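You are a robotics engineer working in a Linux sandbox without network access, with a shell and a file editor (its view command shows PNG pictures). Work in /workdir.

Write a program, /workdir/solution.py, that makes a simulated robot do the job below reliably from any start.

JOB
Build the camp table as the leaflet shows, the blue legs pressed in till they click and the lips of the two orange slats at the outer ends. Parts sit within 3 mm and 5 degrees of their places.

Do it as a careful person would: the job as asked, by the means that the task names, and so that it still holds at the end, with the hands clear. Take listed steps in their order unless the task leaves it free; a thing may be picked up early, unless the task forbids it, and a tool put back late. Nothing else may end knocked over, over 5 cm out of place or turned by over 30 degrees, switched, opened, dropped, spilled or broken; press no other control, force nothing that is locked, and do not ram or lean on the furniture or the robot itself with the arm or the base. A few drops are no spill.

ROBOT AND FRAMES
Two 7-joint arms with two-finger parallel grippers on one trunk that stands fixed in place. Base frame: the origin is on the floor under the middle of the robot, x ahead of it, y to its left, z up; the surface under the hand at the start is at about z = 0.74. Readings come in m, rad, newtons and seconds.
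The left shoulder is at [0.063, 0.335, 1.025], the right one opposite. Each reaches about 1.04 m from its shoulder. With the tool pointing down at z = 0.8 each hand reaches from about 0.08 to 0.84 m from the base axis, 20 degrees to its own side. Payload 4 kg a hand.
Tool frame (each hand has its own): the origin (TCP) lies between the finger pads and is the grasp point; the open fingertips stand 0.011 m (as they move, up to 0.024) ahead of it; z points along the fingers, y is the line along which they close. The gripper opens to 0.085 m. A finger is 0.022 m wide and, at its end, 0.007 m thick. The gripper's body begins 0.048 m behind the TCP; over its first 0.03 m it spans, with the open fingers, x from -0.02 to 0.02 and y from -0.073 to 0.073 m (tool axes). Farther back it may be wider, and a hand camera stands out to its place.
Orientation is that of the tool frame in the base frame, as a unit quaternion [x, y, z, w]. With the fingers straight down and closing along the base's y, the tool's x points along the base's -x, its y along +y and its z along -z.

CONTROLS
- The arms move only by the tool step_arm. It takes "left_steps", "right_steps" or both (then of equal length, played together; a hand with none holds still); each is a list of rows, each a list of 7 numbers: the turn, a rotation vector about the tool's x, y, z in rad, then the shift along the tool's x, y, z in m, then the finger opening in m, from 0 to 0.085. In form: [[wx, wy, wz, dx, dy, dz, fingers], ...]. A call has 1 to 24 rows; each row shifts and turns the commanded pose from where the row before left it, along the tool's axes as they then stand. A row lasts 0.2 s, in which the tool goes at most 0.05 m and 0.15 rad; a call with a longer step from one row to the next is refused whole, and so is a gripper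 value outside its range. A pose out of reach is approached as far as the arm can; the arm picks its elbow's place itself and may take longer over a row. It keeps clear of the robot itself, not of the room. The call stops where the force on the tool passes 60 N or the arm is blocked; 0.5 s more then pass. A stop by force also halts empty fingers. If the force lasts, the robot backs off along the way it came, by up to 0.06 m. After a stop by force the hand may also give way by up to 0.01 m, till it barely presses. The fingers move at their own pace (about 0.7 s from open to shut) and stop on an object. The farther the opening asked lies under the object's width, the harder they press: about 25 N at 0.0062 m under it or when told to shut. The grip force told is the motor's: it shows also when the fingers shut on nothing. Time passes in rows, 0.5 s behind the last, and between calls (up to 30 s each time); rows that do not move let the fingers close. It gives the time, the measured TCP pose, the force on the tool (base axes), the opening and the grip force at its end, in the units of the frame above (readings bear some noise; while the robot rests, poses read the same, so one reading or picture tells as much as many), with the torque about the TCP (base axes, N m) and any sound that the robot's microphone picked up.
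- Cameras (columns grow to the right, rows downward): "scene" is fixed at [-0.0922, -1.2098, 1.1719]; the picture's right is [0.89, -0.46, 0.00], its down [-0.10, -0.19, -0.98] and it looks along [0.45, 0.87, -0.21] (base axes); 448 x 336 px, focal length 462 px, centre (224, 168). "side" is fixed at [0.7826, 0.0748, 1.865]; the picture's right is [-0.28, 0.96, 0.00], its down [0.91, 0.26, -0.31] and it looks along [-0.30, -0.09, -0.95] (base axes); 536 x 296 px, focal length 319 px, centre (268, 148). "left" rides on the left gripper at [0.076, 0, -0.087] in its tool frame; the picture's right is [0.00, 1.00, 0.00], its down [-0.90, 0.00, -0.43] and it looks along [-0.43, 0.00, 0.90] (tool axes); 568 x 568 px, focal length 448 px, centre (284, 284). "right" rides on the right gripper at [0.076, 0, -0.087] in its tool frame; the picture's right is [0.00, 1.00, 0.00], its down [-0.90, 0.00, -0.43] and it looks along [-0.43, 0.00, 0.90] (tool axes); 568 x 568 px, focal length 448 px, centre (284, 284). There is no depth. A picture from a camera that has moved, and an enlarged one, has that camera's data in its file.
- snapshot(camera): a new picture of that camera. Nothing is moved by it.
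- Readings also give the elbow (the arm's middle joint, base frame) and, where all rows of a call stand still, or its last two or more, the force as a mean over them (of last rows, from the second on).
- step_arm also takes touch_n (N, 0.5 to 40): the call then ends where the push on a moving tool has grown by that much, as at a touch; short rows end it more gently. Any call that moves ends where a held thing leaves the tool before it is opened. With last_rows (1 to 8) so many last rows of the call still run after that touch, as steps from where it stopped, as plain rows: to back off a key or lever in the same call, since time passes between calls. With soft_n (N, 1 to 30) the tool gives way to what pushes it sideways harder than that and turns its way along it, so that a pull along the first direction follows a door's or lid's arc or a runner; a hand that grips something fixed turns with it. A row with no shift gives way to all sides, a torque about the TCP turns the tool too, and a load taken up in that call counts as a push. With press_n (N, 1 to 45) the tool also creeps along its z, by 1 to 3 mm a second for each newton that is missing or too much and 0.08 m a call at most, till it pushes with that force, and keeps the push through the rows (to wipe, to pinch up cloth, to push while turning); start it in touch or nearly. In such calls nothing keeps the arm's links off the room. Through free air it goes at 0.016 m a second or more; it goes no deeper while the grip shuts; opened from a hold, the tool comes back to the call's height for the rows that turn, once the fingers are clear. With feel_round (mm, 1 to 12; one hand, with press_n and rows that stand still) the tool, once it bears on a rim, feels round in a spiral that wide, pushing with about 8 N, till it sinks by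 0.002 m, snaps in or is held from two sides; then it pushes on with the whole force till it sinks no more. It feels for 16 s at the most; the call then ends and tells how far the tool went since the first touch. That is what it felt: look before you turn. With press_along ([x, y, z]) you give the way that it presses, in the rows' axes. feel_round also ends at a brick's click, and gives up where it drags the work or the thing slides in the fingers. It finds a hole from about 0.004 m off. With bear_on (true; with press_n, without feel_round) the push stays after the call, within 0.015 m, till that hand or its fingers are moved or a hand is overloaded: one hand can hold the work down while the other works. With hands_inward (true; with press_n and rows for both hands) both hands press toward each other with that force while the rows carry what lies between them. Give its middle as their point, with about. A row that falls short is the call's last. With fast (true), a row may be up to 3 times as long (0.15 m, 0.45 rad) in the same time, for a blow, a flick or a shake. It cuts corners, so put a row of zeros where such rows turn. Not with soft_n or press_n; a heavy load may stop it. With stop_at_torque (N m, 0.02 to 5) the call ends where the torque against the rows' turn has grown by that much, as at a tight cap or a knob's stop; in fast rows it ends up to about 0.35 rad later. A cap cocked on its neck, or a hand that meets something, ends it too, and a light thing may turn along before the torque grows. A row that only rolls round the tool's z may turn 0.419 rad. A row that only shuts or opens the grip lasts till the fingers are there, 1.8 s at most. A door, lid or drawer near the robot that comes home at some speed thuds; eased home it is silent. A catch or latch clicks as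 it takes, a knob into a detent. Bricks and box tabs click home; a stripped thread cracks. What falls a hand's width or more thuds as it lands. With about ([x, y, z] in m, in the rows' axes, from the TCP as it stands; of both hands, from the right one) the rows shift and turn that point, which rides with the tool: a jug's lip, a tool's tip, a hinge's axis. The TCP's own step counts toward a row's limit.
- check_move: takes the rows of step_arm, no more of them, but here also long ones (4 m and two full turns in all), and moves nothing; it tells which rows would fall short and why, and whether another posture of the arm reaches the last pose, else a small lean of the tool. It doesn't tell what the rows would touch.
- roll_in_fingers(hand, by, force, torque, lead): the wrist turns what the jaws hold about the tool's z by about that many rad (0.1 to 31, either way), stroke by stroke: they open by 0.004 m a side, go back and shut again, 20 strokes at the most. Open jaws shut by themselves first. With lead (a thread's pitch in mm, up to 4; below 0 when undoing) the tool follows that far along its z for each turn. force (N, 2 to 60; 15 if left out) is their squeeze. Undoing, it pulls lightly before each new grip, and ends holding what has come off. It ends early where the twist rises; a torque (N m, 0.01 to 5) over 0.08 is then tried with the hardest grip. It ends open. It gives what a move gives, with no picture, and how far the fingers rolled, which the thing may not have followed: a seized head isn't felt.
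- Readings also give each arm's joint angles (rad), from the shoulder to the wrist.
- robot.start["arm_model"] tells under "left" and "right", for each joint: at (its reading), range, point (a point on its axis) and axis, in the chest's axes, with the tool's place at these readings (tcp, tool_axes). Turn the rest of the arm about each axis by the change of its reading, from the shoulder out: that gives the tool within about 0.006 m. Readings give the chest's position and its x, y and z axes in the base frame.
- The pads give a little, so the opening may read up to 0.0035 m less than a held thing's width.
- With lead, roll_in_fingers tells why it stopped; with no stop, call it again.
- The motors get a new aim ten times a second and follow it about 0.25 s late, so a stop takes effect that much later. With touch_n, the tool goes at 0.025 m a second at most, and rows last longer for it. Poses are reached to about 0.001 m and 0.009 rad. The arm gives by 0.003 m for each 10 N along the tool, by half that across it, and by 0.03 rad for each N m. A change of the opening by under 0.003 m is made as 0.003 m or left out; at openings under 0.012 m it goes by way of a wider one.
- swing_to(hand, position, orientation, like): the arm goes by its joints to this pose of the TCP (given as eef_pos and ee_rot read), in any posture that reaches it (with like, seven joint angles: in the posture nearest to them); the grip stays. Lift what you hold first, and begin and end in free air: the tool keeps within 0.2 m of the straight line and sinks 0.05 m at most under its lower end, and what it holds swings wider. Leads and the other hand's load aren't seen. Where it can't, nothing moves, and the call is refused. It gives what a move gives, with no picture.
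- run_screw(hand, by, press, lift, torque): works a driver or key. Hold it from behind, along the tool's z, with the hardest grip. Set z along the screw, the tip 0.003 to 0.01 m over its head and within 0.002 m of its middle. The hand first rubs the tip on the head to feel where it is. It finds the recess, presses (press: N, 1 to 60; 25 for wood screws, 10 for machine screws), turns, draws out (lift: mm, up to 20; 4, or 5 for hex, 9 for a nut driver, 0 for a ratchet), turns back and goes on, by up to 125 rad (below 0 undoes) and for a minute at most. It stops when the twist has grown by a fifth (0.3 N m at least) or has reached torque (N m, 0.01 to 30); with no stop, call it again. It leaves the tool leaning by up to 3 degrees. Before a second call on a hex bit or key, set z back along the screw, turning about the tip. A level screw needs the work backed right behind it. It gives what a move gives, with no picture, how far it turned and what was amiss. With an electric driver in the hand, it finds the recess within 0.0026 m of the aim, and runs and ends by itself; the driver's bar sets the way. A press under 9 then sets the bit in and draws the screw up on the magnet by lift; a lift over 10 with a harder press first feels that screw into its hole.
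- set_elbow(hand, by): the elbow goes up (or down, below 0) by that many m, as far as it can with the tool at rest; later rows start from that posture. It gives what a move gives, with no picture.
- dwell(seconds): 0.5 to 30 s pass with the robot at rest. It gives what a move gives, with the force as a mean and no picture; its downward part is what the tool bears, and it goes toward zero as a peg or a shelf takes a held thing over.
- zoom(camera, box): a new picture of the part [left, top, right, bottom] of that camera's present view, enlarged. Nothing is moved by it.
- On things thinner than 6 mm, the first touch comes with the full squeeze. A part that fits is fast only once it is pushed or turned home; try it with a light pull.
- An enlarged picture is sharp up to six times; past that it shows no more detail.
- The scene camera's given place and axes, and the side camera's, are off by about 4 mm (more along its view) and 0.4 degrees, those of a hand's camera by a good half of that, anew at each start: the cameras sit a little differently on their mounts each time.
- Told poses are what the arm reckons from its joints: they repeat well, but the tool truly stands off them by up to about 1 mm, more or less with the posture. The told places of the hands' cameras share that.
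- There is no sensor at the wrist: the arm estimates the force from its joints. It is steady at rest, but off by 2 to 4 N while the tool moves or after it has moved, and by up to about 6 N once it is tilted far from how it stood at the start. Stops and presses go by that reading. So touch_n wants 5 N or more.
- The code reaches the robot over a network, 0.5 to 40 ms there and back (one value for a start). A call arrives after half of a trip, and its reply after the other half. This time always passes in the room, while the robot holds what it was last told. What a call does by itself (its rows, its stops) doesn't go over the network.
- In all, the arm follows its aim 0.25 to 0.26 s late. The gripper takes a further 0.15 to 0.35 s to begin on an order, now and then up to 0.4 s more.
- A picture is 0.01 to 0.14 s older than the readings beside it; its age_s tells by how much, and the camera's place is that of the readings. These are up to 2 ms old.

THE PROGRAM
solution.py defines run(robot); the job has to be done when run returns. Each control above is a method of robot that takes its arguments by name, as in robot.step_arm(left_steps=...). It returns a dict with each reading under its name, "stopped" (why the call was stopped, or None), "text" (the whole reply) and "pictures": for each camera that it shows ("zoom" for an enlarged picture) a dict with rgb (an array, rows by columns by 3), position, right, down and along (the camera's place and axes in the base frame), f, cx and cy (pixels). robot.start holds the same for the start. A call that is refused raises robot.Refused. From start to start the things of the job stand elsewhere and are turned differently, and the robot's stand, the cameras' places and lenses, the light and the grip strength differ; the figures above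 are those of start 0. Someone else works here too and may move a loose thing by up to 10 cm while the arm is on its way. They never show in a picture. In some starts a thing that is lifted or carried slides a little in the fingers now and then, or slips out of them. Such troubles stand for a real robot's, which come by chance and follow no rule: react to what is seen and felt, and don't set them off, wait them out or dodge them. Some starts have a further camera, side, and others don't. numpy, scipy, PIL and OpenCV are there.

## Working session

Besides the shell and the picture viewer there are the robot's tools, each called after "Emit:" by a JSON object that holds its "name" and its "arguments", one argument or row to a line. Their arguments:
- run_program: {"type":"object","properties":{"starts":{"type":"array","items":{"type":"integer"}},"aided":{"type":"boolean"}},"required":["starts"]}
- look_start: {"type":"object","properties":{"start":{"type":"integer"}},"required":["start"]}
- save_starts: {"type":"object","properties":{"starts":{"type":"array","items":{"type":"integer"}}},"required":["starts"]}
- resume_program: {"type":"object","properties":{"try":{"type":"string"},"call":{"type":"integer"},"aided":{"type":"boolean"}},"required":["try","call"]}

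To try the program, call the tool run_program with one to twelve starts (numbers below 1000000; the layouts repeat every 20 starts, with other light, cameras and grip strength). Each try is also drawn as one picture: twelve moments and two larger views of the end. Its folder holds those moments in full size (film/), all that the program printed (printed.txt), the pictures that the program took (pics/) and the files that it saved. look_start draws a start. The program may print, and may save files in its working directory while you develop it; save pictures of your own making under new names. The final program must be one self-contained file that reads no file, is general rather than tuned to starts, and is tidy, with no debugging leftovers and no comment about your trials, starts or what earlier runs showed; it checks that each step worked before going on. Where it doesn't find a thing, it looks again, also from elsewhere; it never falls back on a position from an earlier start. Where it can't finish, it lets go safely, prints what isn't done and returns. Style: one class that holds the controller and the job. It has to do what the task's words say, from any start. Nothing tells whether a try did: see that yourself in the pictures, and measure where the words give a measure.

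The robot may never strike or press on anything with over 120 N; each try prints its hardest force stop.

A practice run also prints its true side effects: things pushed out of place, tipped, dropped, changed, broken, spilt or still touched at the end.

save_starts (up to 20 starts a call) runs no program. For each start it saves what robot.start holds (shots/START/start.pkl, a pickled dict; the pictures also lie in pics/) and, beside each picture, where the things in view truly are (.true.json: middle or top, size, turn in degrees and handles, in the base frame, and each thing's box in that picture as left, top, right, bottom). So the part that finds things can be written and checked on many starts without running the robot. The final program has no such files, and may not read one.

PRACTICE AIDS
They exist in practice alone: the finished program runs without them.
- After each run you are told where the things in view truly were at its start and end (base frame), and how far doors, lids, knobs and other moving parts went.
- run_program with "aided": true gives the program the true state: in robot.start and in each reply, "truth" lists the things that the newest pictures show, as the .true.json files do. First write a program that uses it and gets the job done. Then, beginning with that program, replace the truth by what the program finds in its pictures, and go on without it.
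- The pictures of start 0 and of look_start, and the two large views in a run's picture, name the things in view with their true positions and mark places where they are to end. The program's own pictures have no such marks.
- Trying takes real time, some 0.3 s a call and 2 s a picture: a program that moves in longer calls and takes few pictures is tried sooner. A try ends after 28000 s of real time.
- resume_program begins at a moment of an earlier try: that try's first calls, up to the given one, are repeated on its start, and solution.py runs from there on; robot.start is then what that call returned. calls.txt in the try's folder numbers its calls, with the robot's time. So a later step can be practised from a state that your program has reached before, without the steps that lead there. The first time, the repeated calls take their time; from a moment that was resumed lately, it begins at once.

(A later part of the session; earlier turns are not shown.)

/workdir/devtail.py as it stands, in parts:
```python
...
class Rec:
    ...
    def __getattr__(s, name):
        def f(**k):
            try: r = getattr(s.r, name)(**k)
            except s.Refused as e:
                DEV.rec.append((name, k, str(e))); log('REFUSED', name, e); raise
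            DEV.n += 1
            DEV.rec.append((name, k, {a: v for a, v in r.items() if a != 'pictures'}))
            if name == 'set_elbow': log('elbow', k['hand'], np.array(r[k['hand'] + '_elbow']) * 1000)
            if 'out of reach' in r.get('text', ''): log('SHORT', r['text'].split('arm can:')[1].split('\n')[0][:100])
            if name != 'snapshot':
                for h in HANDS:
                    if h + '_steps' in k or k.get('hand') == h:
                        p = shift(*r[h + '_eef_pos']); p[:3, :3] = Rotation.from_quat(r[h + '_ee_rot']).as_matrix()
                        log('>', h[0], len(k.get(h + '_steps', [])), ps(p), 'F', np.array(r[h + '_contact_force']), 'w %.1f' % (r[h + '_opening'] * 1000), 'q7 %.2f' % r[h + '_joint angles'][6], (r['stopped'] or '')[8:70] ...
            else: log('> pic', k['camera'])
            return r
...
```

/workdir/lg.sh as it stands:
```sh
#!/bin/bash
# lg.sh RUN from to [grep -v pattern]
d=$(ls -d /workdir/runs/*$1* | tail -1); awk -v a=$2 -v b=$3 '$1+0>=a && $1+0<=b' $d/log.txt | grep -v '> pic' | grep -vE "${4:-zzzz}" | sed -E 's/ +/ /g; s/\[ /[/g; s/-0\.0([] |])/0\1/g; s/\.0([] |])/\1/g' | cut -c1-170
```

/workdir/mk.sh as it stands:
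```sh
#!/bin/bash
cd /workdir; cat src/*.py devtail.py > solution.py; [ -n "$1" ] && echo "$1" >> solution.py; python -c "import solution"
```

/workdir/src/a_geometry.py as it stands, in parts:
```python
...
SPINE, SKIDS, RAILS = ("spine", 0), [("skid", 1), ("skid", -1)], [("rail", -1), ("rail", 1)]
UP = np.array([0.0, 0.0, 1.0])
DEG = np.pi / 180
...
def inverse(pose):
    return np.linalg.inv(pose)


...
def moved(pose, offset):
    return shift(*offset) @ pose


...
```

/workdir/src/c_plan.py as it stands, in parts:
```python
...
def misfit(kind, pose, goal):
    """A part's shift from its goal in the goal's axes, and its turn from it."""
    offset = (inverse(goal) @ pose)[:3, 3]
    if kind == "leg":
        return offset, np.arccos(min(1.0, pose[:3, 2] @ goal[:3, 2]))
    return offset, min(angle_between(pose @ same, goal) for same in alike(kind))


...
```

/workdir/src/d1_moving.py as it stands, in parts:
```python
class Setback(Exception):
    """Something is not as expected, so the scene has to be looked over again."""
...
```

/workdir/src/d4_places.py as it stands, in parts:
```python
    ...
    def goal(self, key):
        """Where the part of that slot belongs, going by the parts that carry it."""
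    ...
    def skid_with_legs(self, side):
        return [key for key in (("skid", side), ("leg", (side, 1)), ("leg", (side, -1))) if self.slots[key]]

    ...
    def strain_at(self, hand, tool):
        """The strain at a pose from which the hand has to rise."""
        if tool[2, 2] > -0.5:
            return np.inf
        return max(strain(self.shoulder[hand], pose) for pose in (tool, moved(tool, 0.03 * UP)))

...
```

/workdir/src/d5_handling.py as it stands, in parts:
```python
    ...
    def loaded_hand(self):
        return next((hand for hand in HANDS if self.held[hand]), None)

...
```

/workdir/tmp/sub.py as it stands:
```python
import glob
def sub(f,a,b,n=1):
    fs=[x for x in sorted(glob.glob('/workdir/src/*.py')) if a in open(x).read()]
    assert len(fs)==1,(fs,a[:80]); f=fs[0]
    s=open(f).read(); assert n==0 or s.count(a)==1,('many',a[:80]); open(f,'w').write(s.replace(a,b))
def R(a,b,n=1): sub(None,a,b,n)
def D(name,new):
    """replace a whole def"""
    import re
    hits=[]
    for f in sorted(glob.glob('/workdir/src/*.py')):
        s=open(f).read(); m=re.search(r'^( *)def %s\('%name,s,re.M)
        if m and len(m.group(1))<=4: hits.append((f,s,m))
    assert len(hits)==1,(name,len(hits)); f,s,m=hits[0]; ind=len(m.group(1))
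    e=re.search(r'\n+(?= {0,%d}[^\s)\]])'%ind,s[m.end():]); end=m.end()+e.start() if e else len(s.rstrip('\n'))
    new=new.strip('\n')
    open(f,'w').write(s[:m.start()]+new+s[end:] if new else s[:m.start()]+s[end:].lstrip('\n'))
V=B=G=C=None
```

View /workdir/tmp/a.png

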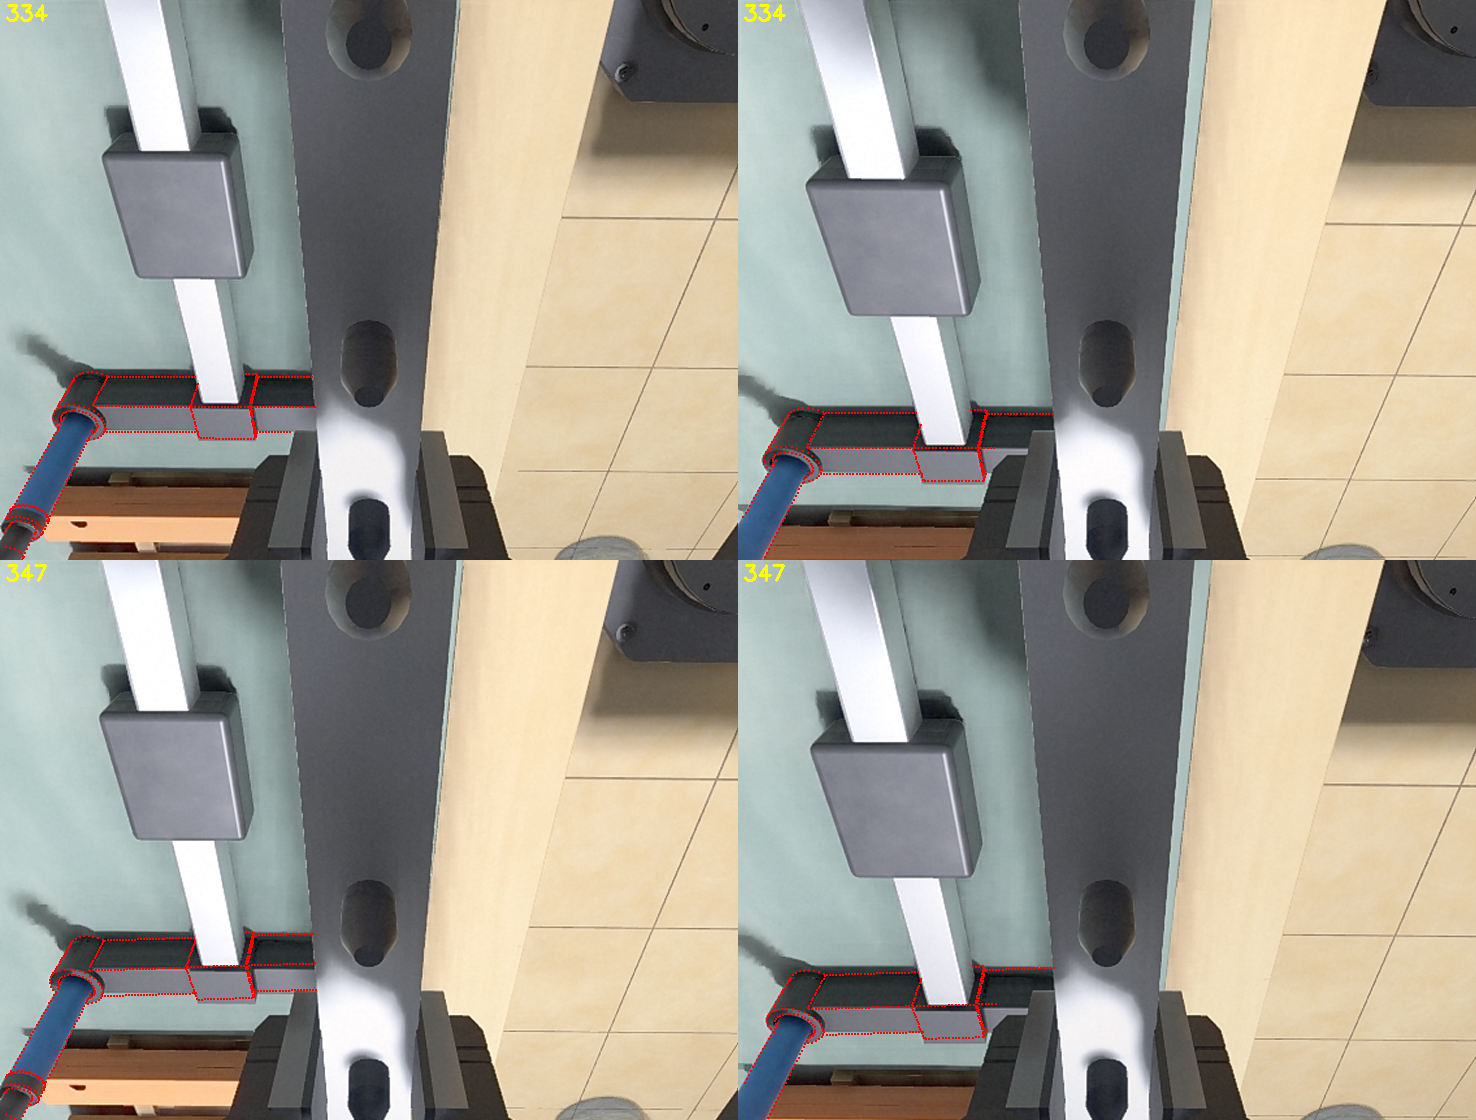

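```bash
cd /workdir && cat > tmp/e5.py <<'E'
exec(open('/workdir/tmp/sub.py').read())
R('''spreads = [(1, 2, 0, 0, 0, 1.2), (1, 10, 0, 0, 0, 2)]''','''spreads = [(0.5, 0.7, 0, 0, 0, 0.4), (1, 7, 0, 0, 0, 2)]''')
R('''            if key[0] == "rail" or not any(map(self.slots.get, RAILS)):''','''            if key[0] == "rail" or not all(map(self.slots.get, RAILS)):''')
R('''        for key in filter(self.slots.get, keys):
            group, spreads = [key], [(0.6, 0.6, 0, 0, 0, 0.3)]
            if key[0] in ("skid", "leg"):
                group = self.skid_with_legs(key[1] if key[0] == "skid" else key[1][0])
''','''        for key in (key for key in keys if self.slots[key] and key[0] != "leg"):
            group, spreads = [key], [(0.6, 0.6, 0, 0, 0, 0.3)]
            if key[0] == "skid":
                group = self.skid_with_legs(key[1])
''')
R('''            return moved(self.goal(key), offset + lift * UP) @ same
''','''            sunk = (self.site - self.slots[SPINE].pose)[2, 3]
            return moved(self.goal(key), offset + (lift + sunk) * UP) @ same
''')
R('''            start = self.aim[hand]
            if self.feed''','''            start, end = self.aim[hand], moved(part.pose, (entry + rest) * direction)
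            if self.feed''')
R('''                offset, angle = misfit(kind, part.pose, moved(self.goal(key), (way_off - entry - rest) * UP))
                if angle < 1.6 * DEG and offset[2] < 0.002:''','''                offset, angle = misfit(kind, part.pose, end)
                if angle < 1.6 * DEG and offset[2] < 0.0025 + 0.25 * rest:''')
R('''        if not handy:
            raise Setback(f"there is no room to lay the {part.kind} down")
''','''        if not handy and self.strain_at(hand, part.origin @ inverse(part.grip)) == np.inf:
            raise Setback(f"there is no room to lay the {part.kind} down")
        handy = handy or [part.origin]
''')
E
python tmp/e5.py && cat tmp/sm.py | head -30; cat tmp/c1.txt; grep -n "take_stock\|def review" dry.py | head
```

```text
import sys; sys.path.insert(0,"/workdir")
from replay import *
m=Mock(rundir('017_start72'),999); DEV.file=open('/workdir/tmp/replay.txt','w'); b=TableBuilder(Rec(m))
V=[]; o=TableBuilder.survey
def sv(s,l): v=o(s,l); V.extend(v); return v
TableBuilder.survey=sv
b.explore()
for k in b.KIT:
    p=b.loose(k)[0]; b.forget(p); t=time.time(); b.find_parts(V); q=b.parts[-1]; print(k,q.kind,'%.1f'%(distance(p.pose,q.pose)*1000),'t%.0f'%(time.time()-t),b.lies_otherwise(q,V),flush=True)
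t=time.time(); b.seat(b.loose('spine')[0],SPINE); b.take_stock(V); print(len(b.parts),b.built(),time.time()-t)
```

```bash
cd /workdir && cat > tmp/e6.py <<'E'
exec(open('/workdir/tmp/sub.py').read())
R('''        part.grip, part.width, part.origin, part.pressed = inverse(way.tool), way.width, part.pose, False
''','''        if not self.loaded_hand():
            part.origin = part.pose
        part.grip, part.width, part.pressed = inverse(way.tool), way.width, False
''')
E
python tmp/e6.py; cat dry.py; (NEW=1 timeout 500 python tmp/sm.py 2>&1 | tail -12)
```

```text
"""dry.py layouts: kinematic dry run without vision, to check the planning"""
import sys,pickle
sys.path.insert(0,'/workdir')
from vt import *
exec(open('/workdir/devtail.py').read())
LEAF=pickle.load(open('/workdir/tmp/leaf.pkl','rb'))
class Dry:
    class Refused(Exception): pass
    def __init__(s,L):
        s.start=pickle.load(open('/workdir/shots/%d/start.pkl'%L,'rb')); s.r={k:v for k,v in s.start.items() if k!='pictures'}; s.width=dict.fromkeys(HANDS,0.); s.P={}; s.bad=[]
        for h in HANDS: s.put(h,pointing_down((.4,.3 if h=='left' else -.3,1.1),0))
    def put(s,h,p):
        s.P[h]=p; s.r[h+'_eef_pos']=p[:3,3].tolist(); s.r[h+'_ee_rot']=Rotation.from_matrix(p[:3,:3]).as_quat().tolist()
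    def swing_to(s,hand,position,orientation,like):
        p=shift(*position); p[:3,:3]=Rotation.from_quat(orientation).as_matrix(); s.put(hand,p); return dict(s.r,stopped=None)
    def dwell(s,seconds): s.r['clock']+=seconds; return dict(s.r,stopped=None,text='')
    def step_arm(s,**k):
        b=DEV.b
        for h in HANDS:
            rows=k.get(h+'_steps',[]); assert len(rows)<=24
            for r in rows:
                assert np.linalg.norm(r[:3])<=.15 and np.linalg.norm(r[3:6])<=.05,r
                p=s.P[h]@nudge([*r[3:6],*r[:3]]); s.put(h,p); s.r[h+'_opening']=max(r[6],s.width[h] if r[6]==0 else 0)
                if strain(b.shoulder[h],p)==np.inf: s.bad.append(DEV.n+1); log('INF',h,ps(p),'span %.3f'%np.linalg.norm(wrist(p)-b.shoulder[h]))
                c=clearance(apply(p,hand_shape(round(s.r[h+'_opening']*1000)).skin),[t for t in b.obstacles(h) if t is not s.target])
                if c<-0.0005: s.bad.append(-DEV.n-1); log('HIT',h,ps(p),c)
            s.r['clock']+=.2*len(rows)+.5*bool(rows)
        return dict(s.r,stopped=None,heard='snap',text='')
def dry(L):
    R=Dry(L); R.target=None; T=TableBuilder
    def explore(b):
        b.table=.74; b.parts=true_parts('start%d'%L); m,b.fixtures=LEAF[L]; b.fixtures=[body(LEAFLET,b.fixtures)]
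        b.mat=body(make_shape([block(166,440,(-15,0))],spacing=1),m); rel=b.relief([])
        for p in b.parts:
            if p.kind=='orange' and p.pose[1,1]>0: p.pose=p.pose@HALF_TURN
            if p.kind in('skid','rail') and p.tilt>0: p.pose=b.resting(p.kind,level(p.pose),turn('x',np.pi/2*(p.tilt>45)),rel)
            if p.kind in('leg','bamboo','orange'): b.fixtures.append(body(CUP if p.kind=='leg' else RACK,shift(*p.pose[:2,3],.755)@turn('z',heading(m))))
        b.choose_site()
    def look(b,h):
        R.dwell(.5)
        p=b.held[h]
        if p: p.pose=b.tool(h)@p.grip
        return SimpleNamespace(tool=b.tool(h))
    T.explore=explore; T.look=look; T.review=lambda b,**k:None; T.raise_elbow=lambda *a:None; T.snapshot=lambda *a:None; T.calibrate=lambda *a:None; T.view_from=lambda *a:None; T.turn_right_side_up=lambda *a:None
    T.measure=lambda b,things,*a,**k: SimpleNamespace(poses=[t.pose for t in things],good=True,evidence=1,count=500,share=.6)
    if not hasattr(T,'_take'): T._take=T.take; T._letgo=T.let_go
    def take(b,h,p,w): R.width[h]=w.width; R.target=p; return T._take(b,h,p,w)
    def let_go(b,h,*a): R.width[h]=0; return T._letgo(b,h,*a)
    T.bear_down=lambda *a,**k:True; T.take=take; T.let_go=let_go; T.PATIENCE=0
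    DEV.n=0; DEV.depth=0; DEV.t0=t=time.time(); print(L,end=' '); run(R,'/workdir/tmp/dry%d.txt'%L); print('   calls',DEV.n,'clock %.0f'%R.r['clock'],'t %.0f'%(time.time()-t),'bad',sorted(set(R.bad)))
for L in sys.argv[1:] or range(20): dry(int(L))
orange orange 0.0 t58 False
bamboo bamboo 0.0 t16 False
leg leg 0.2 t2 False
rail rail 0.0 t39 False
spine spine 0.0 t15 False
skid skid 0.7 t9 False
16 [] 16.915254831314087
```

```bash
cd /workdir && sed -i 's/T.raise_elbow=/T.mend_posture=/' dry.py && python -u dry.py 4 && pkill -f cap.py; sed -i "s/            if name == 'set_elbow': log('elbow'/            if name in ('set_elbow', 'swing_to'): log(name, np.array(r[k['hand'] + '_joint angles']).round(2).tolist(), 'elbow'/; s/            if 'out of reach' in r.get('text', ''): log/            if name != 'set_elbow' and 'out of reach' in r.get('text', ''): log/" devtail.py && sed -i "s/'elbow', k\['hand'\]/k['hand']/" devtail.py && grep -n "set_elbow" devtail.py && ./mk.sh 'TableBuilder.PATIENCE = 3'
```

```text
4 the table is built
   calls 343 clock 489 t 66 bad [-145, 1, 2, 4, 6]
33:            if name in ('set_elbow', 'swing_to'): log(name, np.array(r[k['hand'] + '_joint angles']).round(2).tolist(), k['hand'], np.array(r[k['hand'] + '_elbow']) * 1000)
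34:            if name != 'set_elbow' and 'out of reach' in r.get('text', ''): log('SHORT', r['text'].split('arm can:')[1].split('\n')[0][:100])
```

```bash
cd /workdir && grep -n -B3 "HIT" tmp/dry4.txt | head -12 | cut -c1-150; grep INF tmp/dry4.txt | head -5
```

```text
218- 142    > l 1 [501.6 73.5 814.2|180.0 0.0 -0.2] F [0. 0. 0.] w 0.0 q7 2.50  snap
219- 143    > l 1 [501.6 73.5 814.2|180.0 0.0 -0.2] F [0. 0. 0.] w 0.0 q7 2.50  snap
220- 144    > l 4 [501.6 73.5 784.2|180.0 0.0 -0.2] F [0. 0. 0.] w 0.0 q7 2.50  snap
221: 144    HIT left [501.5 64.9 784.2|180.0 0.0 -0.2] -0.0008363636363599783
222: 144    HIT left [501.5 64.0 784.2|180.0 0.0 -0.2] -0.0016999999999960103
223: 144    HIT right [500.5 -187.9 784.2|180.0 0.0 -0.2] -0.0008363636363641069
224: 144    HIT right [500.5 -187.0 784.2|180.0 0.0 -0.2] -0.001700000000000923
   0   INF left [528.3 -47.1 1061.4|180.0 0.0 138.8] span 0.694
   0   INF left [535.0 -65.4 1059.3|180.0 0.0 146.1] span 0.708
   0   INF left [548.5 -101.9 1055.3|180.0 0.0 160.7] span 0.736
   0   INF left [555.3 -120.2 1053.2|180.0 0.0 168.0] span 0.751
   0   INF left [562.0 -138.5 1051.2|180.0 0.0 175.3] span 0.765
```

Emit:
{"name": "run_program", "arguments": {
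  "starts": [80,81,82,84,86,87]
}}

```text
start 80: the program ran to its end; ended at 911 s after 710 calls; force stops 0; side effects: none; picture: runs/019_start80/film.png
truly, at the start (base frame, m): table spine middle [0.408, 0.043, 0.767], turned -36.0 degrees; black table skid middle [0.699, 0.263, 0.76], turned -78.0 degrees; pegged table rail middle [0.561, -0.023, 0.77], turned -94.0 degrees; black table skid middle [0.641, -0.294, 0.764], turned 48.0 degrees; pegged table rail middle [0.618, -0.018, 0.77], turned -88.0 degrees; bamboo slat middle [0.418, 0.395, 0.769], turned -90.0 degrees; bamboo slat middle [0.418, 0.327, 0.769], turned -90.0 degrees; bamboo slat middle [0.418, 0.259, 0.769], turned -90.0 degrees; bamboo slat middle [0.418, -0.191, 0.769], turned -90.0 degrees; bamboo slat middle [0.418, -0.259, 0.769], turned -90.0 degrees; orange edge slat middle [0.418, 0.191, 0.773], turned -90.0 degrees; orange edge slat middle [0.418, -0.327, 0.773], turned -90.0 degrees; blue table leg middle [0.333, -0.4, 0.813], turned -90.0 degrees; blue table leg middle [0.388, -0.4, 0.813], turned -90.0 degrees; blue table leg middle [0.443, -0.4, 0.813], turned -90.0 degrees; blue table leg middle [0.498, -0.4, 0.813], turned -90.0 degrees
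truly, at the end (base frame, m): table spine middle [0.424, 0.0, 0.767], turned -85.0 degrees; black table skid middle [0.433, -0.105, 0.767], turned -85.0 degrees; pegged table rail middle [0.494, 0.006, 0.854], turned -85.0 degrees; black table skid middle [0.415, 0.104, 0.767], turned 95.0 degrees; pegged table rail middle [0.355, -0.006, 0.854], turned -85.0 degrees; bamboo slat middle [0.432, -0.083, 0.863], turned -85.0 degrees; bamboo slat middle [0.417, 0.083, 0.863], turned -85.0 degrees; bamboo slat middle [0.42, 0.042, 0.863], turned -85.0 degrees; bamboo slat middle [0.424, 0.001, 0.863], turned -85.0 degrees; bamboo slat middle [0.428, -0.042, 0.863], turned -85.0 degrees; orange edge slat middle [0.414, 0.125, 0.868], turned 95.0 degrees; orange edge slat middle [0.435, -0.126, 0.868], turned -86.0 degrees; blue table leg middle [0.364, -0.111, 0.808], turned -55.0 degrees; blue table leg middle [0.503, -0.099, 0.808], turned -55.0 degrees; blue table leg middle [0.345, 0.098, 0.808], turned -26.0 degrees; blue table leg middle [0.484, 0.11, 0.808], turned -55.0 degrees
setback: the spine left the left hand
the table is built

start 81: the program ran to its end; ended at 907 s after 709 calls; force stops 0; side effects: none; picture: runs/019_start81/film.png
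truly, at the start (base frame, m): table spine middle [0.542, -0.038, 0.767], turned -47.0 degrees; black table skid middle [0.768, 0.396, 0.767], turned 87.0 degrees; pegged table rail middle [0.699, 0.006, 0.77], turned -90.0 degrees; black table skid middle [0.804, -0.368, 0.762], turned -100.0 degrees; pegged table rail middle [0.749, 0.006, 0.77], turned -90.0 degrees; bamboo slat middle [0.566, 0.412, 0.769], turned -90.0 degrees; bamboo slat middle [0.566, 0.344, 0.769], turned -90.0 degrees; bamboo slat middle [0.566, 0.276, 0.769], turned -90.0 degrees; bamboo slat middle [0.563, -0.174, 0.769], turned -90.0 degrees; bamboo slat middle [0.562, -0.242, 0.769], turned -90.0 degrees; orange edge slat middle [0.565, 0.208, 0.773], turned -90.0 degrees; orange edge slat middle [0.562, -0.31, 0.773], turned -90.0 degrees; blue table leg middle [0.477, -0.383, 0.813], turned -90.0 degrees; blue table leg middle [0.532, -0.383, 0.813], turned -90.0 degrees; blue table leg middle [0.587, -0.383, 0.813], turned -90.0 degrees; blue table leg middle [0.642, -0.384, 0.813], turned -90.0 degrees
truly, at the end (base frame, m): table spine middle [0.544, 0.024, 0.767], turned -89.0 degrees; black table skid middle [0.543, 0.13, 0.767], turned 90.0 degrees; pegged table rail middle [0.475, 0.025, 0.854], turned 91.0 degrees; black table skid middle [0.546, -0.082, 0.767], turned -92.0 degrees; pegged table rail middle [0.692, 0.014, 0.77], turned -90.0 degrees; bamboo slat middle [0.567, 0.412, 0.769], turned -90.0 degrees; bamboo slat middle [0.566, 0.344, 0.769], turned -90.0 degrees; bamboo slat middle [0.566, 0.276, 0.769], turned -90.0 degrees; bamboo slat middle [0.563, -0.174, 0.769], turned -90.0 degrees; bamboo slat middle [0.563, -0.242, 0.769], turned -90.0 degrees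; orange edge slat middle [0.565, 0.208, 0.773], turned -90.0 degrees; orange edge slat middle [0.562, -0.31, 0.773], turned -90.0 degrees; blue table leg middle [0.476, -0.079, 0.808], turned -61.0 degrees; blue table leg middle [0.616, -0.084, 0.808], turned -63.0 degrees; blue table leg middle [0.473, 0.13, 0.808], turned -29.0 degrees; blue table leg middle [0.613, 0.13, 0.808], turned -61.0 degrees
setback: the rail does not sit in its place
setback: the leg does not sit in its place
setback: the frame is no longer where it was
setback: the rail does not go in
not done: rail, bamboo, orange

start 82: the program ran to its end; ended at 900 s after 689 calls; force stops 0; side effects: none; picture: runs/019_start82/film.png
truly, at the start (base frame, m): table spine middle [0.429, -0.079, 0.767], turned 176.0 degrees; black table skid middle [0.683, 0.315, 0.752], turned 3.0 degrees; pegged table rail middle [0.586, 0.013, 0.77], turned -90.0 degrees; black table skid middle [0.694, -0.32, 0.752], turned -179.0 degrees; pegged table rail middle [0.636, 0.014, 0.77], turned -90.0 degrees; bamboo slat middle [0.449, 0.418, 0.769], turned -90.0 degrees; bamboo slat middle [0.449, 0.35, 0.769], turned -90.0 degrees; bamboo slat middle [0.45, 0.282, 0.769], turned -90.0 degrees; bamboo slat middle [0.452, -0.168, 0.769], turned -90.0 degrees; bamboo slat middle [0.453, -0.236, 0.769], turned -90.0 degrees; orange edge slat middle [0.45, 0.214, 0.773], turned -90.0 degrees; orange edge slat middle [0.453, -0.304, 0.773], turned -90.0 degrees; blue table leg middle [0.369, -0.378, 0.813], turned -90.0 degrees; blue table leg middle [0.424, -0.378, 0.813], turned -90.0 degrees; blue table leg middle [0.479, -0.377, 0.813], turned -90.0 degrees; blue table leg middle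 [0.534, -0.377, 0.813], turned -90.0 degrees
truly, at the end (base frame, m): table spine middle [0.45, 0.024, 0.767], turned -90.0 degrees; black table skid middle [0.451, 0.129, 0.767], turned 90.0 degrees; pegged table rail middle [0.38, 0.024, 0.854], turned -90.0 degrees; black table skid middle [0.45, -0.081, 0.767], turned -90.0 degrees; pegged table rail middle [0.521, 0.024, 0.854], turned -90.0 degrees; bamboo slat middle [0.45, -0.06, 0.863], turned -90.0 degrees; bamboo slat middle [0.45, 0.107, 0.863], turned -90.0 degrees; bamboo slat middle [0.451, 0.066, 0.863], turned -90.0 degrees; bamboo slat middle [0.451, 0.024, 0.863], turned -90.0 degrees; bamboo slat middle [0.451, -0.018, 0.863], turned -90.0 degrees; orange edge slat middle [0.451, 0.15, 0.868], turned 90.0 degrees; orange edge slat middle [0.45, -0.103, 0.868], turned -90.0 degrees; blue table leg middle [0.38, -0.081, 0.808], turned -60.0 degrees; blue table leg middle [0.52, -0.081, 0.808], turned -60.0 degrees; blue table leg middle [0.381, 0.129, 0.808], turned -29.0 degrees; blue table leg middle [0.521, 0.129, 0.808], turned -30.0 degrees
the table is built

start 84: the program ran to its end; ended at 1137 s after 879 calls; force stops 0; side effects: none; picture: runs/019_start84/film.png
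truly, at the start (base frame, m): table spine middle [0.487, -0.141, 0.767], turned -160.0 degrees; black table skid middle [0.722, 0.339, 0.767], turned -102.0 degrees; pegged table rail middle [0.66, -0.072, 0.77], turned -90.0 degrees; black table skid middle [0.753, -0.462, 0.763], turned -54.0 degrees; pegged table rail middle [0.71, -0.072, 0.77], turned -90.0 degrees; bamboo slat middle [0.527, 0.333, 0.769], turned -90.0 degrees; bamboo slat middle [0.527, 0.265, 0.769], turned -90.0 degrees; bamboo slat middle [0.526, 0.197, 0.769], turned -90.0 degrees; bamboo slat middle [0.525, -0.253, 0.769], turned -90.0 degrees; bamboo slat middle [0.525, -0.321, 0.769], turned -90.0 degrees; orange edge slat middle [0.526, 0.129, 0.773], turned -90.0 degrees; orange edge slat middle [0.524, -0.389, 0.773], turned -90.0 degrees; blue table leg middle [0.439, -0.461, 0.813], turned -90.0 degrees; blue table leg middle [0.494, -0.461, 0.813], turned -90.0 degrees; blue table leg middle [0.549, -0.462, 0.813], turned -90.0 degrees; blue table leg middle [0.604, -0.462, 0.813], turned -90.0 degrees
truly, at the end (base frame, m): table spine middle [0.501, -0.061, 0.767], turned -90.0 degrees; black table skid middle [0.501, 0.044, 0.767], turned -90.0 degrees; pegged table rail middle [0.431, -0.061, 0.854], turned -90.0 degrees; black table skid middle [0.501, -0.167, 0.767], turned 90.0 degrees; pegged table rail middle [0.571, -0.062, 0.854], turned -90.0 degrees; bamboo slat middle [0.501, -0.146, 0.863], turned -90.0 degrees; bamboo slat middle [0.502, 0.022, 0.863], turned -90.0 degrees; bamboo slat middle [0.502, -0.02, 0.863], turned -91.0 degrees; bamboo slat middle [0.502, -0.062, 0.863], turned -91.0 degrees; bamboo slat middle [0.5, -0.103, 0.863], turned -90.0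 degrees; orange edge slat middle [0.501, 0.065, 0.868], turned 89.0 degrees; orange edge slat middle [0.5, -0.187, 0.868], turned -90.0 degrees; blue table leg middle [0.571, 0.044, 0.808], turned -30.0 degrees; blue table leg middle [0.431, 0.044, 0.808], turned 1.0 degrees; blue table leg middle [0.431, -0.166, 0.808], turned -60.0 degrees; blue table leg middle [0.571, -0.167, 0.808], turned -61.0 degrees
setback: the spine is no longer where it was
setback: the bamboo does not sit in its place
setback: the bamboo does not sit in its place
setback: the bamboo can't be taken where it lies
setback: the bamboo can't be taken where it lies
the table is built

start 86: the program ran to its end; ended at 1232 s after 928 calls; force stops 0; side effects: none; picture: runs/019_start86/film.png
truly, at the start (base frame, m): table spine middle [0.528, 0.067, 0.767], turned 32.0 degrees; black table skid middle [0.821, 0.424, 0.76], turned 68.0 degrees; pegged table rail middle [0.693, 0.102, 0.77], turned -89.0 degrees; black table skid middle [0.787, -0.209, 0.763], turned 32.0 degrees; pegged table rail middle [0.743, 0.103, 0.77], turned -89.0 degrees; bamboo slat middle [0.549, 0.504, 0.769], turned -89.0 degrees; bamboo slat middle [0.55, 0.436, 0.769], turned -89.0 degrees; bamboo slat middle [0.552, 0.368, 0.769], turned -89.0 degrees; bamboo slat middle [0.562, -0.082, 0.769], turned -89.0 degrees; bamboo slat middle [0.563, -0.15, 0.769], turned -89.0 degrees; orange edge slat middle [0.553, 0.3, 0.773], turned -89.0 degrees; orange edge slat middle [0.565, -0.218, 0.773], turned -89.0 degrees; blue table leg middle [0.481, -0.293, 0.813], turned -89.0 degrees; blue table leg middle [0.536, -0.292, 0.813], turned -89.0 degrees; blue table leg middle [0.591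, -0.291, 0.813], turned -89.0 degrees; blue table leg middle [0.646, -0.289, 0.813], turned -89.0 degrees
truly, at the end (base frame, m): table spine middle [0.536, 0.108, 0.767], turned 90.0 degrees; black table skid middle [0.537, 0.213, 0.767], turned -90.0 degrees; pegged table rail middle [0.467, 0.108, 0.854], turned -90.0 degrees; black table skid middle [0.537, 0.003, 0.767], turned 90.0 degrees; pegged table rail middle [0.607, 0.108, 0.854], turned 90.0 degrees; bamboo slat middle [0.537, 0.024, 0.863], turned -90.0 degrees; bamboo slat middle [0.537, 0.192, 0.863], turned -90.0 degrees; bamboo slat middle [0.537, 0.151, 0.863], turned -90.0 degrees; bamboo slat middle [0.537, 0.108, 0.863], turned -90.0 degrees; bamboo slat middle [0.536, 0.066, 0.863], turned -90.0 degrees; orange edge slat middle [0.537, 0.234, 0.868], turned 91.0 degrees; orange edge slat middle [0.537, -0.017, 0.868], turned -90.0 degrees; blue table leg middle [0.607, 0.213, 0.808], turned 1.0 degrees; blue table leg middle [0.607, 0.003, 0.808], turned -59.0 degrees; blue table leg middle [0.467, 0.003, 0.808], turned -58.0 degrees; blue table leg middle [0.467, 0.213, 0.808], turned -28.0 degrees
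setback: the skid left the left hand
setback: the right hand did not get through
setback: the bamboo does not sit in its place
setback: the bamboo does not sit in its place
setback: the bamboo can't be taken where it lies
setback: the bamboo can't be taken where it lies
the table is built

start 87: the program ran to its end; ended at 946 s after 737 calls; force stops 0; side effects: none; picture: runs/019_start87/film.png
truly, at the start (base frame, m): table spine middle [0.354, -0.017, 0.767], turned 142.0 degrees; black table skid middle [0.606, 0.424, 0.767], turned 162.0 degrees; pegged table rail middle [0.543, 0.019, 0.77], turned -92.0 degrees; black table skid middle [0.646, -0.264, 0.762], turned 84.0 degrees; pegged table rail middle [0.593, 0.018, 0.77], turned -92.0 degrees; bamboo slat middle [0.42, 0.428, 0.769], turned -92.0 degrees; bamboo slat middle [0.418, 0.36, 0.769], turned -92.0 degrees; bamboo slat middle [0.416, 0.292, 0.769], turned -92.0 degrees; bamboo slat middle [0.403, -0.158, 0.769], turned -92.0 degrees; bamboo slat middle [0.401, -0.226, 0.769], turned -92.0 degrees; orange edge slat middle [0.414, 0.224, 0.773], turned -92.0 degrees; orange edge slat middle [0.399, -0.294, 0.773], turned -92.0 degrees; blue table leg middle [0.312, -0.364, 0.813], turned -92.0 degrees; blue table leg middle [0.367, -0.366, 0.813], turned -92.0 degrees; blue table leg middle [0.422, -0.367, 0.813], turned -92.0 degrees; blue table leg middle [0.477, -0.369, 0.813], turned -92.0 degrees
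truly, at the end (base frame, m): table spine middle [0.407, 0.026, 0.767], turned 88.0 degrees; black table skid middle [0.404, -0.079, 0.767], turned 88.0 degrees; pegged table rail middle [0.337, 0.029, 0.854], turned -92.0 degrees; black table skid middle [0.411, 0.131, 0.767], turned 88.0 degrees; pegged table rail middle [0.478, 0.024, 0.854], turned -92.0 degrees; bamboo slat middle [0.404, -0.058, 0.863], turned -92.0 degrees; bamboo slat middle [0.41, 0.11, 0.863], turned -92.0 degrees; bamboo slat middle [0.409, 0.069, 0.863], turned -92.0 degrees; bamboo slat middle [0.407, 0.026, 0.863], turned -92.0 degrees; bamboo slat middle [0.406, -0.015, 0.863], turned -92.0 degrees; orange edge slat middle [0.412, 0.153, 0.868], turned 88.0 degrees; orange edge slat middle [0.403, -0.099, 0.868], turned -92.0 degrees; blue table leg middle [0.334, -0.077, 0.808], turned -34.0 degrees; blue table leg middle [0.473, -0.081, 0.808], turned -64.0 degrees; blue table leg middle [0.341, 0.134, 0.808], turned -33.0 degrees; blue table leg middle [0.481, 0.129, 0.808], turned -34.0 degrees
setback: the leg does not sit in its place
setback: the rail is no longer where it was
the table is built
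```

```bash
cd /workdir; for s in 80 81 82 84 86 87; do echo == $s; ./lg.sh 019_start$s 0 9999 | grep -E 'SETBACK|square_up|END|SHORT|swing_to|REFUSED' | cut -c1-110; done
```

```text
== 80
 1 swing_to [-0.14, 0.12, -0.13, 1.56, 0.01, 1.47, 0] right [108. -342. 1442.9]
 2 swing_to [-0.1, 0.12, -0.1, 1.56, 0.01, 1.46, 0.01] left [107.1 339.9 1443. ]
 47 SETBACK the spine left the left hand
 264 square_up 
 710 END t=735
== 81
 1 swing_to [-0.2, 0.12, -0.22, 1.56, 0.03, 1.46, -0.01] right [107. -345. 1443.]
 2 swing_to [-0.03, 0.11, -0.02, 1.56, 0.0, 1.46, 0.01] left [106.9 337.1 1443.1]
 306 square_up 
 414 SETBACK the rail does not sit in its place
 482 SETBACK the leg does not sit in its place
 543 SETBACK the frame is no longer where it was
 696 SETBACK the rail does not go in
 709 END t=696
== 82
 1 swing_to [-0.1, 0.12, -0.09, 1.56, 0.01, 1.47, 0] right [107.1 -339.9 1443.1]
 2 swing_to [-0.09, 0.11, -0.08, 1.57, 0.01, 1.46, 0.01] left [106. 338.9 1442.8]
 689 swing_to [-0.66, 0.12, -0.1, 1.66, 0.01, 1.37, 0.26] right [95.2 -364. 1443.1]
 689 END t=674
== 84
 1 swing_to [-0.11, 0.12, -0.1, 1.56, 0.01, 1.47, 0] right [108. -341. 1442.9]
 2 swing_to [-0.05, 0.11, -0.04, 1.57, 0.01, 1.46, 0.01] left [106.9 338.1 1443. ]
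 41 SETBACK the spine is no longer where it was
 248 square_up 
 327 square_up 
 479 SETBACK the bamboo does not sit in its place
 686 SETBACK the bamboo does not sit in its place
 712 SETBACK the bamboo can't be taken where it lies
 724 SETBACK the bamboo can't be taken where it lies
 879 END t=885
== 86
 1 swing_to [-0.17, 0.12, -0.18, 1.56, 0.02, 1.46, -0.01] right [108. -343.9 1443.2]
 2 swing_to [-0.13, 0.12, -0.13, 1.56, 0.01, 1.47, 0.01] left [107. 342. 1443.1]
 72 SETBACK the skid left the left hand
 129 SHORT row 2 (row 2: joint 6 at its end (1 is at the shoulder); short by 0.012 m and 0 rad)
 131 SHORT row 1 (row 1: joint 6 at its end (1 is at the shoulder); short by 0.006 m and 0.017 rad)
 133 SHORT row 1 (row 1: joint 6 at its end (1 is at the shoulder); short by 0.003 m and 0.017 rad)
 175 SHORT row 1 (row 1: the arm would meet the robot's body; short by 0.009 m and 0 rad)
 177 SHORT row 1 (row 1: the arm would meet the robot's body; short by 0.008 m and 0 rad)
 179 SHORT row 1 (row 1: the arm would meet the robot's body; short by 0.008 m and 0 rad)
 180 SETBACK the right hand did not get through
 182 SHORT row 1 (row 1: the arm would meet the robot's body; short by 0.006 m and 0 rad)
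 225 swing_to [-0.73, 0.12, -0.18, 1.65, 0.02, 1.37, 0.25] right [94. -367. 1443.]
 338 square_up 
 410 square_up 
 602 SETBACK the bamboo does not sit in its place
 704 SETBACK the bamboo does not sit in its place
 730 SETBACK the bamboo can't be taken where it lies
 742 SETBACK the bamboo can't be taken where it lies
 928 END t=889
== 87
 1 swing_to [-0.13, 0.12, -0.13, 1.56, 0.02, 1.46, 0] right [107. -342.3 1443.1]
 2 swing_to [-0.08, 0.12, -0.07, 1.56, 0.01, 1.46, 0.01] left [106.8 338.9 1443. ]
 196 SETBACK the leg does not sit in its place
 383 SETBACK the rail is no longer where it was
 737 END t=728
```

```bash
cd /workdir && ./lg.sh 019_start81 328 545 'sfit|weight| > . [0-9]+ .*F \[ ?-?[0-4]\.[0-9]? +-?[0-4]\.[0-9]? +-?[0-4]\.[0-9]? ?\]|fit (bamboo|orange)|check_|find_parts' | cut -c1-130 | head -120
```

```text
 330 fit spine+6 v4 [539.2 17.1 767.2|0 0 89.6] d [0.5 -0.9 0.4] 0 n6910 s0.59 
 330 fit spine v4 [539.2 16.9 767.2|0 0 89.6] d [0.1 -0.1 -0. ] 0 n1917 s0.65 
 330 fit skid+2 v4 [539.8 122 767.2|0 0 -0.3] d [-0.1 -0.1 -0. ] 0 n2519 s0.58 
 330 fit skid+2 v4 [538.4 -87.8 767.2|0 0 -0.4] d [-0.1 0.1 0. ] 0 n2476 s0.55 
 330 take right rail[698.9 6.2 762.8|0.7 0.3 -90.4] way[25.2 0 18.5|180 15 0]38 
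 333 fit rail v1 [697.5 5.1 763.6|0.6 0.2 -90.2] d [-1.4 -1.1 0.8] 0.2 n500 s0.66 
 336 fit rail v1 [697.7 5.3 763.9|0.5 0.2 -90.2] d [0.2 0.2 0.3] 0.1 n475 s0.61 
 336 fit rail v2 [697.6 4.9 764|0.3 0 -90.2] d [-0.1 -0.4 0.2] 0.2 n975 s0.62 
 336 fit rail v2 [697.6 4.8 764.2|0.2 0 -90.2] d [-0. -0.1 0.1] 0.1 n976 s0.62 
 336 fit rail v2 [697.5 5.4 764.8|90 -0.4 -90.2] d [-0.1 0.4 0.8] 0.5 n740 s0.27 BAD
 336 fit rail v2 [697.6 4.6 764.5|-179.7 -0.2 -90.2] d [-0. -0.3 0.4] 0.2 n267 s0.77 
 336 fit rail v2 [690.7 1.8 763.8|-89.4 -0.2 -90.3] d [-6.9 -3.1 -0.3] 0.4 n1015 s0.23 BAD
 339 take = True
 340 insert right (rail,-1) [0 0 0|0 0 0] 
 340 line_up right (rail,-1) [0 0 0|0 0 0] [0. 0. 23.] 
 345 fit rail v1 [468.7 18.2 895.1|-0.3 0 89.5] d [-0. -0.3 0.2] 0.3 n327 s0.57 
 345 fit spine+6 v1 [540.1 17.9 766.7|0 0 89.6] d [0.9 1. -0.2] 0 n944 s0.48 
 349 fit rail v1 [469.8 19.5 869.4|-0.4 0 89.6] d [0. 0. 0.] 0.1 n327 s0.57 
 349 fit spine+6 v2 [539.8 18.2 766.8|0 0 89.7] d [-0.4 0.3 -0.1] 0 n1736 s0.48 
 352 fit rail v1 [469.2 18.6 870.3|-0.5 0 89.5] d [0. 0. 0.] 0.1 n328 s0.57 
 352 fit spine+6 v2 [539.8 18 766.7|0 0 89.7] d [0. -0.2 -0.1] 0 n1732 s0.47 
 352 feed right [-0. -0. -1000.] 0.013 0.01 
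 354 feed = True
 356 fit rail v1 [469.6 18.5 848.1|-0.6 0.1 89.6] d [0. 0.1 0.1] 0.1 n327 s0.58 
 356 bear_down right 10 
 357 > r 1 [470.1 43.5 866.9|-180 15 89.5] F [-0.2 -1.2 6.7] w 17.9 q7 0.48 
 358 > r 1 [470.2 43.8 866.9|-180 15 89.5] F [-0.9 -1.9 10.1] w 17.9 q7 0.48 
 358 bear_down = False
 359 let_go right 
 361 confirm right rail[469.7 18.5 847.7|0 0 89.7] (rail,-1) 
 367 fit spine+6 v2 [539.9 18.8 767.3|0 0 89.6] d [0.1 0.8 0.5] 0.1 n2426 s0.50 
 367 fit rail v2 [470.2 19.3 847.7|-0.3 0 89.5] d [0.5 0.8 0. ] 0.4 n1022 s0.61 
 367 fill (rail,1) t=380 clock=463
 367 inspect 
 379 fit spine+7 v4 [539.2 17 767.2|0 0 89.5] d [-0.7 -1.8 0.4] 0.1 n7609 s0.58 
 379 fit spine v4 [539.2 16.7 767.2|0 0 89.6] d [-0. -0.3 -0. ] 0.1 n1821 s0.65 
 379 fit skid+2 v4 [540 121.9 767.2|0 0 -0.4] d [0. -0.2 -0. ] 0.1 n2088 s0.53 
 379 fit skid+2 v4 [538.4 -88.1 767.2|0 0 -0.4] d [0.3 -0.3 0. ] 0.1 n2012 s0.54 
 379 take right rail[748.9 5.8 762.1|0.3 0.4 -90.3] way[10.9 0 16.7|180 42 0]38 
 382 fit rail v1 [747.4 6.4 762.9|0.2 0.4 -90.2] d [-1.5 0.6 0.8] 0.2 n512 s0.59 
 385 fit rail v1 [747.7 5.8 763.3|0.1 0.1 -90.2] d [0.3 -0.6 0.4] 0.3 n374 s0.55 
 385 fit rail v2 [747.6 4.7 763.7|0.3 0.1 -90.2] d [-0.1 -1. 0.3] 0.2 n881 s0.53 
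 385 fit rail v2 [747.6 4.8 763.7|0.3 0 -90.2] d [0. 0.1 -0. ] 0 n880 s0.53 
 385 fit rail v2 [753.6 5.8 761.2|90.1 0.5 -90.1] d [6. 1.1 -2.4] 0.5 n802 s0.26 BAD
 385 fit rail v2 [747.5 3.9 763.9|-179.7 0 -90.1] d [-0.1 -0.8 0.2] 0.1 n229 s0.60 
 385 fit rail v2 [747.7 5.2 763.6|-89.3 0 -90.2] d [0.1 0.5 -0.1] 0.4 n626 s0.26 BAD
 388 take = True
 389 insert right (rail,1) [0 0 0|0 0 180] 
 389 line_up right (rail,1) [0 0 0|0 0 180] [0. 0. 23.] 
 392 fit rail v1 [607.6 18.2 895.2|-0.1 -0.3 -90] d [-0. 2.1 0.6] 0.6 n205 s0.54 
 392 fit spine+7 v1 [538.9 13.5 767.6|0 0 89.5] d [-0.3 -3.2 0.8] 0.1 n444 s0.51 
 396 fit rail v1 [607.5 13 870.1|0.2 0.2 -90.5] d [0. 0. -0.] 0.1 n205 s0.53 
 396 fit spine+7 v2 [538.4 16.8 767|0 0 90] d [-0.5 3.3 0.2] 0.5 n1036 s0.55 
 399 fit rail v1 [607.7 16.8 870.3|0.2 0.2 -90.5] d [-0. 0. 0.] 0 n206 s0.54 
 399 fit spine+7 v2 [538.4 16.7 767|0 0 90] d [0. -0.1 0.1] 0 n1015 s0.54 
 399 feed right [-0. -0. -1000.] 0.013 0.01 
 401 feed = True
 403 fit rail v1 [608.6 16.5 847.7|0.2 0.1 -90.5] d [-0.1 -0.2 0.1] 0.2 n201 s0.49 
 403 bear_down right 10 
 404 > r 1 [609.4 4 864|-179.3 42.5 -90.3] F [0. 0.6 6.1] w 17.9 q7 -1.35 
 405 > r 1 [609.3 3.9 864|-179.2 42.6 -90.2] F [0. 0.9 8.6] w 17.9 q7 -1.35 
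 405 bear_down = False
 406 let_go right 
 408 confirm right rail[608.5 17 848|0 0 -90] (rail,1) 
 414 fit spine+7 v2 [537.3 17.7 766.5|0 0 89.5] d [-1.1 1. -0.4] 0.6 n2332 s0.53 
 414 fit rail v2 [607.9 14.7 847.8|-0.1 0.1 -90.6] d [-0.5 -2.3 -0.2] 0.6 n978 s0.53 
 414 SETBACK the rail does not sit in its place
 414 withdraw 
 416 review 
 440 take_stock 8 items 
 440 fit spine+7 v8 [539.2 16.4 766.8|0 0 89.1] d [2. -1.3 -0. ] 0.4 n11541 s0.54 
 440 fit spine v8 [539.2 16.2 766.8|0 0 89.3] d [-0.1 -0.2 0. ] 0.2 n3077 s0.62 
 440 fit skid+2 v8 [540.8 121.6 766.8|0 0 -1.4] d [-0.2 0. -0. ] 0.5 n2493 s0.52 
 440 fit skid+2 v8 [537.8 -88.7 766.8|0 0 -1.2] d [0.2 -0.3 0. ] 0.3 n3615 s0.52 
 440 fit rail v8 [469.7 18.6 848.4|0.7 0.1 89.2] d [0.2 0.6 0.6] 0.7 n2263 s0.67 
 440 fit leg v8 [609.8 -90.9 764.5|-0.8 -2.6 -1.2] d [2. -0.8 5.7] 2.7 n370 s0.54 
 440 fit leg v8 [610.4 119.9 765.4|0.3 0.3 -1.4] d [-0.4 0. 6.6] 0.4 n329 s0.64 
 440 fit leg v8 [608.3 -90.7 759.6|-0.3 -0.2 -1.2] d [0.4 -0.5 0.8] 0.4 n261 s0.70 
 440 fit leg v8 [610.3 119.9 758.9|0.3 0.5 -1.4] d [-0.5 -0. 0.1] 0.6 n150 s0.60 
 440 fit rail v8 [609.5 14.5 848.5|0 0 -90.9] d [1.5 -0.2 0.7] 0.4 n3290 s0.66 
 440 orange[565.6 207 768.3|0.4 0.1 179.6] orange[561.6 -311.5 769.4|1 -0.1 179.6] bamboo[562.1 -243.4 769.5|0.1 0.1 -0.5] bamboo[
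 440 mat [603.9 8 754.8|0 0 -0.4] ['[814.2 30.5 740|0 0 5.2]']
 440 finish_started 
 441 press_home left leg[610.8 119.9 758.8|0 0 -1.4] 
 447 bear_down left 38 
 448 > l 1 [611.3 118.9 880.8|-179.9 -0.1 17.2] F [-1.8 0.4 8.1] w 0 q7 -0.63 
 449 > l 1 [611.5 118.9 880.7|179.9 -0.2 17.1] F [-2.1 0.1 13.7] w 0 q7 -0.62 
 450 > l 1 [611.8 118.7 880.4|179.8 -0.3 17.1] F [-3.1 0.6 18.9] w 0 q7 -0.62 
 451 > l 1 [612.5 118.4 880.4|179.8 -0.3 16.9] F [-4.3 1.7 24.2] w 0 q7 -0.62 
 452 > l 1 [612.9 118.4 880.4|179.6 -0.4 16.9] F [-4.7 2.5 29.7] w 0 q7 -0.62 
 453 > l 1 [613.3 118 880.6|179.5 -0.5 16.8] F [-5.5 3.9 35.5] w 0 q7 -0.62 
 454 > l 1 [613.6 118.1 880.6|179.3 -0.5 16.8] F [-6. 3.4 38.1] w 0 q7 -0.62 
 454 bear_down = False
 456 confirm left leg[610.8 119.9 758.8|0 0 -1.4] (leg,(1,1)) 
 462 fit spine+5 v2 [540.2 17.6 767.7|0 0 89.3] d [1. 1.4 0.9] 0 n3110 s0.57 
 462 fit skid+1 v2 [541.5 122.7 767.7|0 0 -1.5] d [-0.4 -0.3 -0. ] 0.1 n1139 s0.55 
 462 fit leg v2 [610.9 120.4 758.5|-0.6 0.1 -1.4] d [0.1 0.4 -0.3] 0.6 n49 s0.62 
 463 press_home right leg[607.8 -90.1 758.8|0 0 -1.2] 
 467 bear_down right 38 
 468 > r 1 [607.1 -90 880.8|180 0.1 -17] F [-1. 0.3 8.9] w 0 q7 -0.64 
 469 > r 1 [607.2 -89.8 880.7|-179.9 0 -17] F [-1.4 -0.1 14.2] w 0 q7 -0.64 
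 470 > r 1 [607.5 -89.7 880.7|-179.8 -0.1 -16.9] F [-2.3 -0.7 19.5] w 0 q7 -0.64 
 471 > r 1 [608.1 -89.5 880.6|-179.6 -0.1 -16.8] F [-3.6 -1.7 25.2] w 0 q7 -0.63 
 472 > r 1 [609 -89.3 880.8|-179.6 -0.2 -16.7] F [-4.6 -2.6 31.1] w 0 q7 -0.63 
 473 > r 1 [609.2 -89.1 880.8|-179.5 -0.3 -16.7] F [-4.8 -3. 36. ] w 0 q7 -0.63 
 474 > r 1 [609.8 -89.1 880.5|-179.4 -0.4 -16.7] F [-5.4 -3.1 37.6] w 0 q7 -0.63 
 474 bear_down = False
 476 confirm right leg[607.8 -90.1 758.8|0 0 -1.2] (leg,(-1,1)) 
 482 fit spine+6 v2 [540.6 16.1 766.7|0 0 89.3] d [0.4 -1.5 -0.1] 0 n3126 s0.56 
 482 fit skid+1 v2 [539 -88.8 766.7|0 0 -1.2] d [-0.2 -0.1 -0. ] 0.1 n1134 s0.57 
 482 fit leg v2 [608.9 -89.9 769.6|0.7 1 -1.2] d [1.1 0.3 10.8] 1.2 n206 s0.43 
 482 SETBACK the leg does not sit in its place
 482 withdraw 
 482 review 
 506 take_stock 8 items 
 506 fit spine+6 v8 [541.2 16.5 767.2|0 0 89.3] d [0.6 0.4 0.3] 0 n11578 s0.56 
 506 fit spine v8 [541.2 16.4 767.2|0 0 89.3] d [0. -0. -0.] 0 n3278 s0.63 
 506 fit skid+2 v8 [542.9 121.6 767.1|0 0 -1.1] d [0.4 -0. -0. ] 0.4 n2575 s0.51 
 506 fit skid+1 v8 [539.6 -88.5 767.2|0 0 -1.2] d [-0.1 -0.1 -0. ] 0.1 n3422 s0.51 
 506 fit rail v8 [471.6 18.4 848.6|0.7 0 89.1] d [-0.1 0.1 0.4] 0.7 n2300 s0.65 
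```

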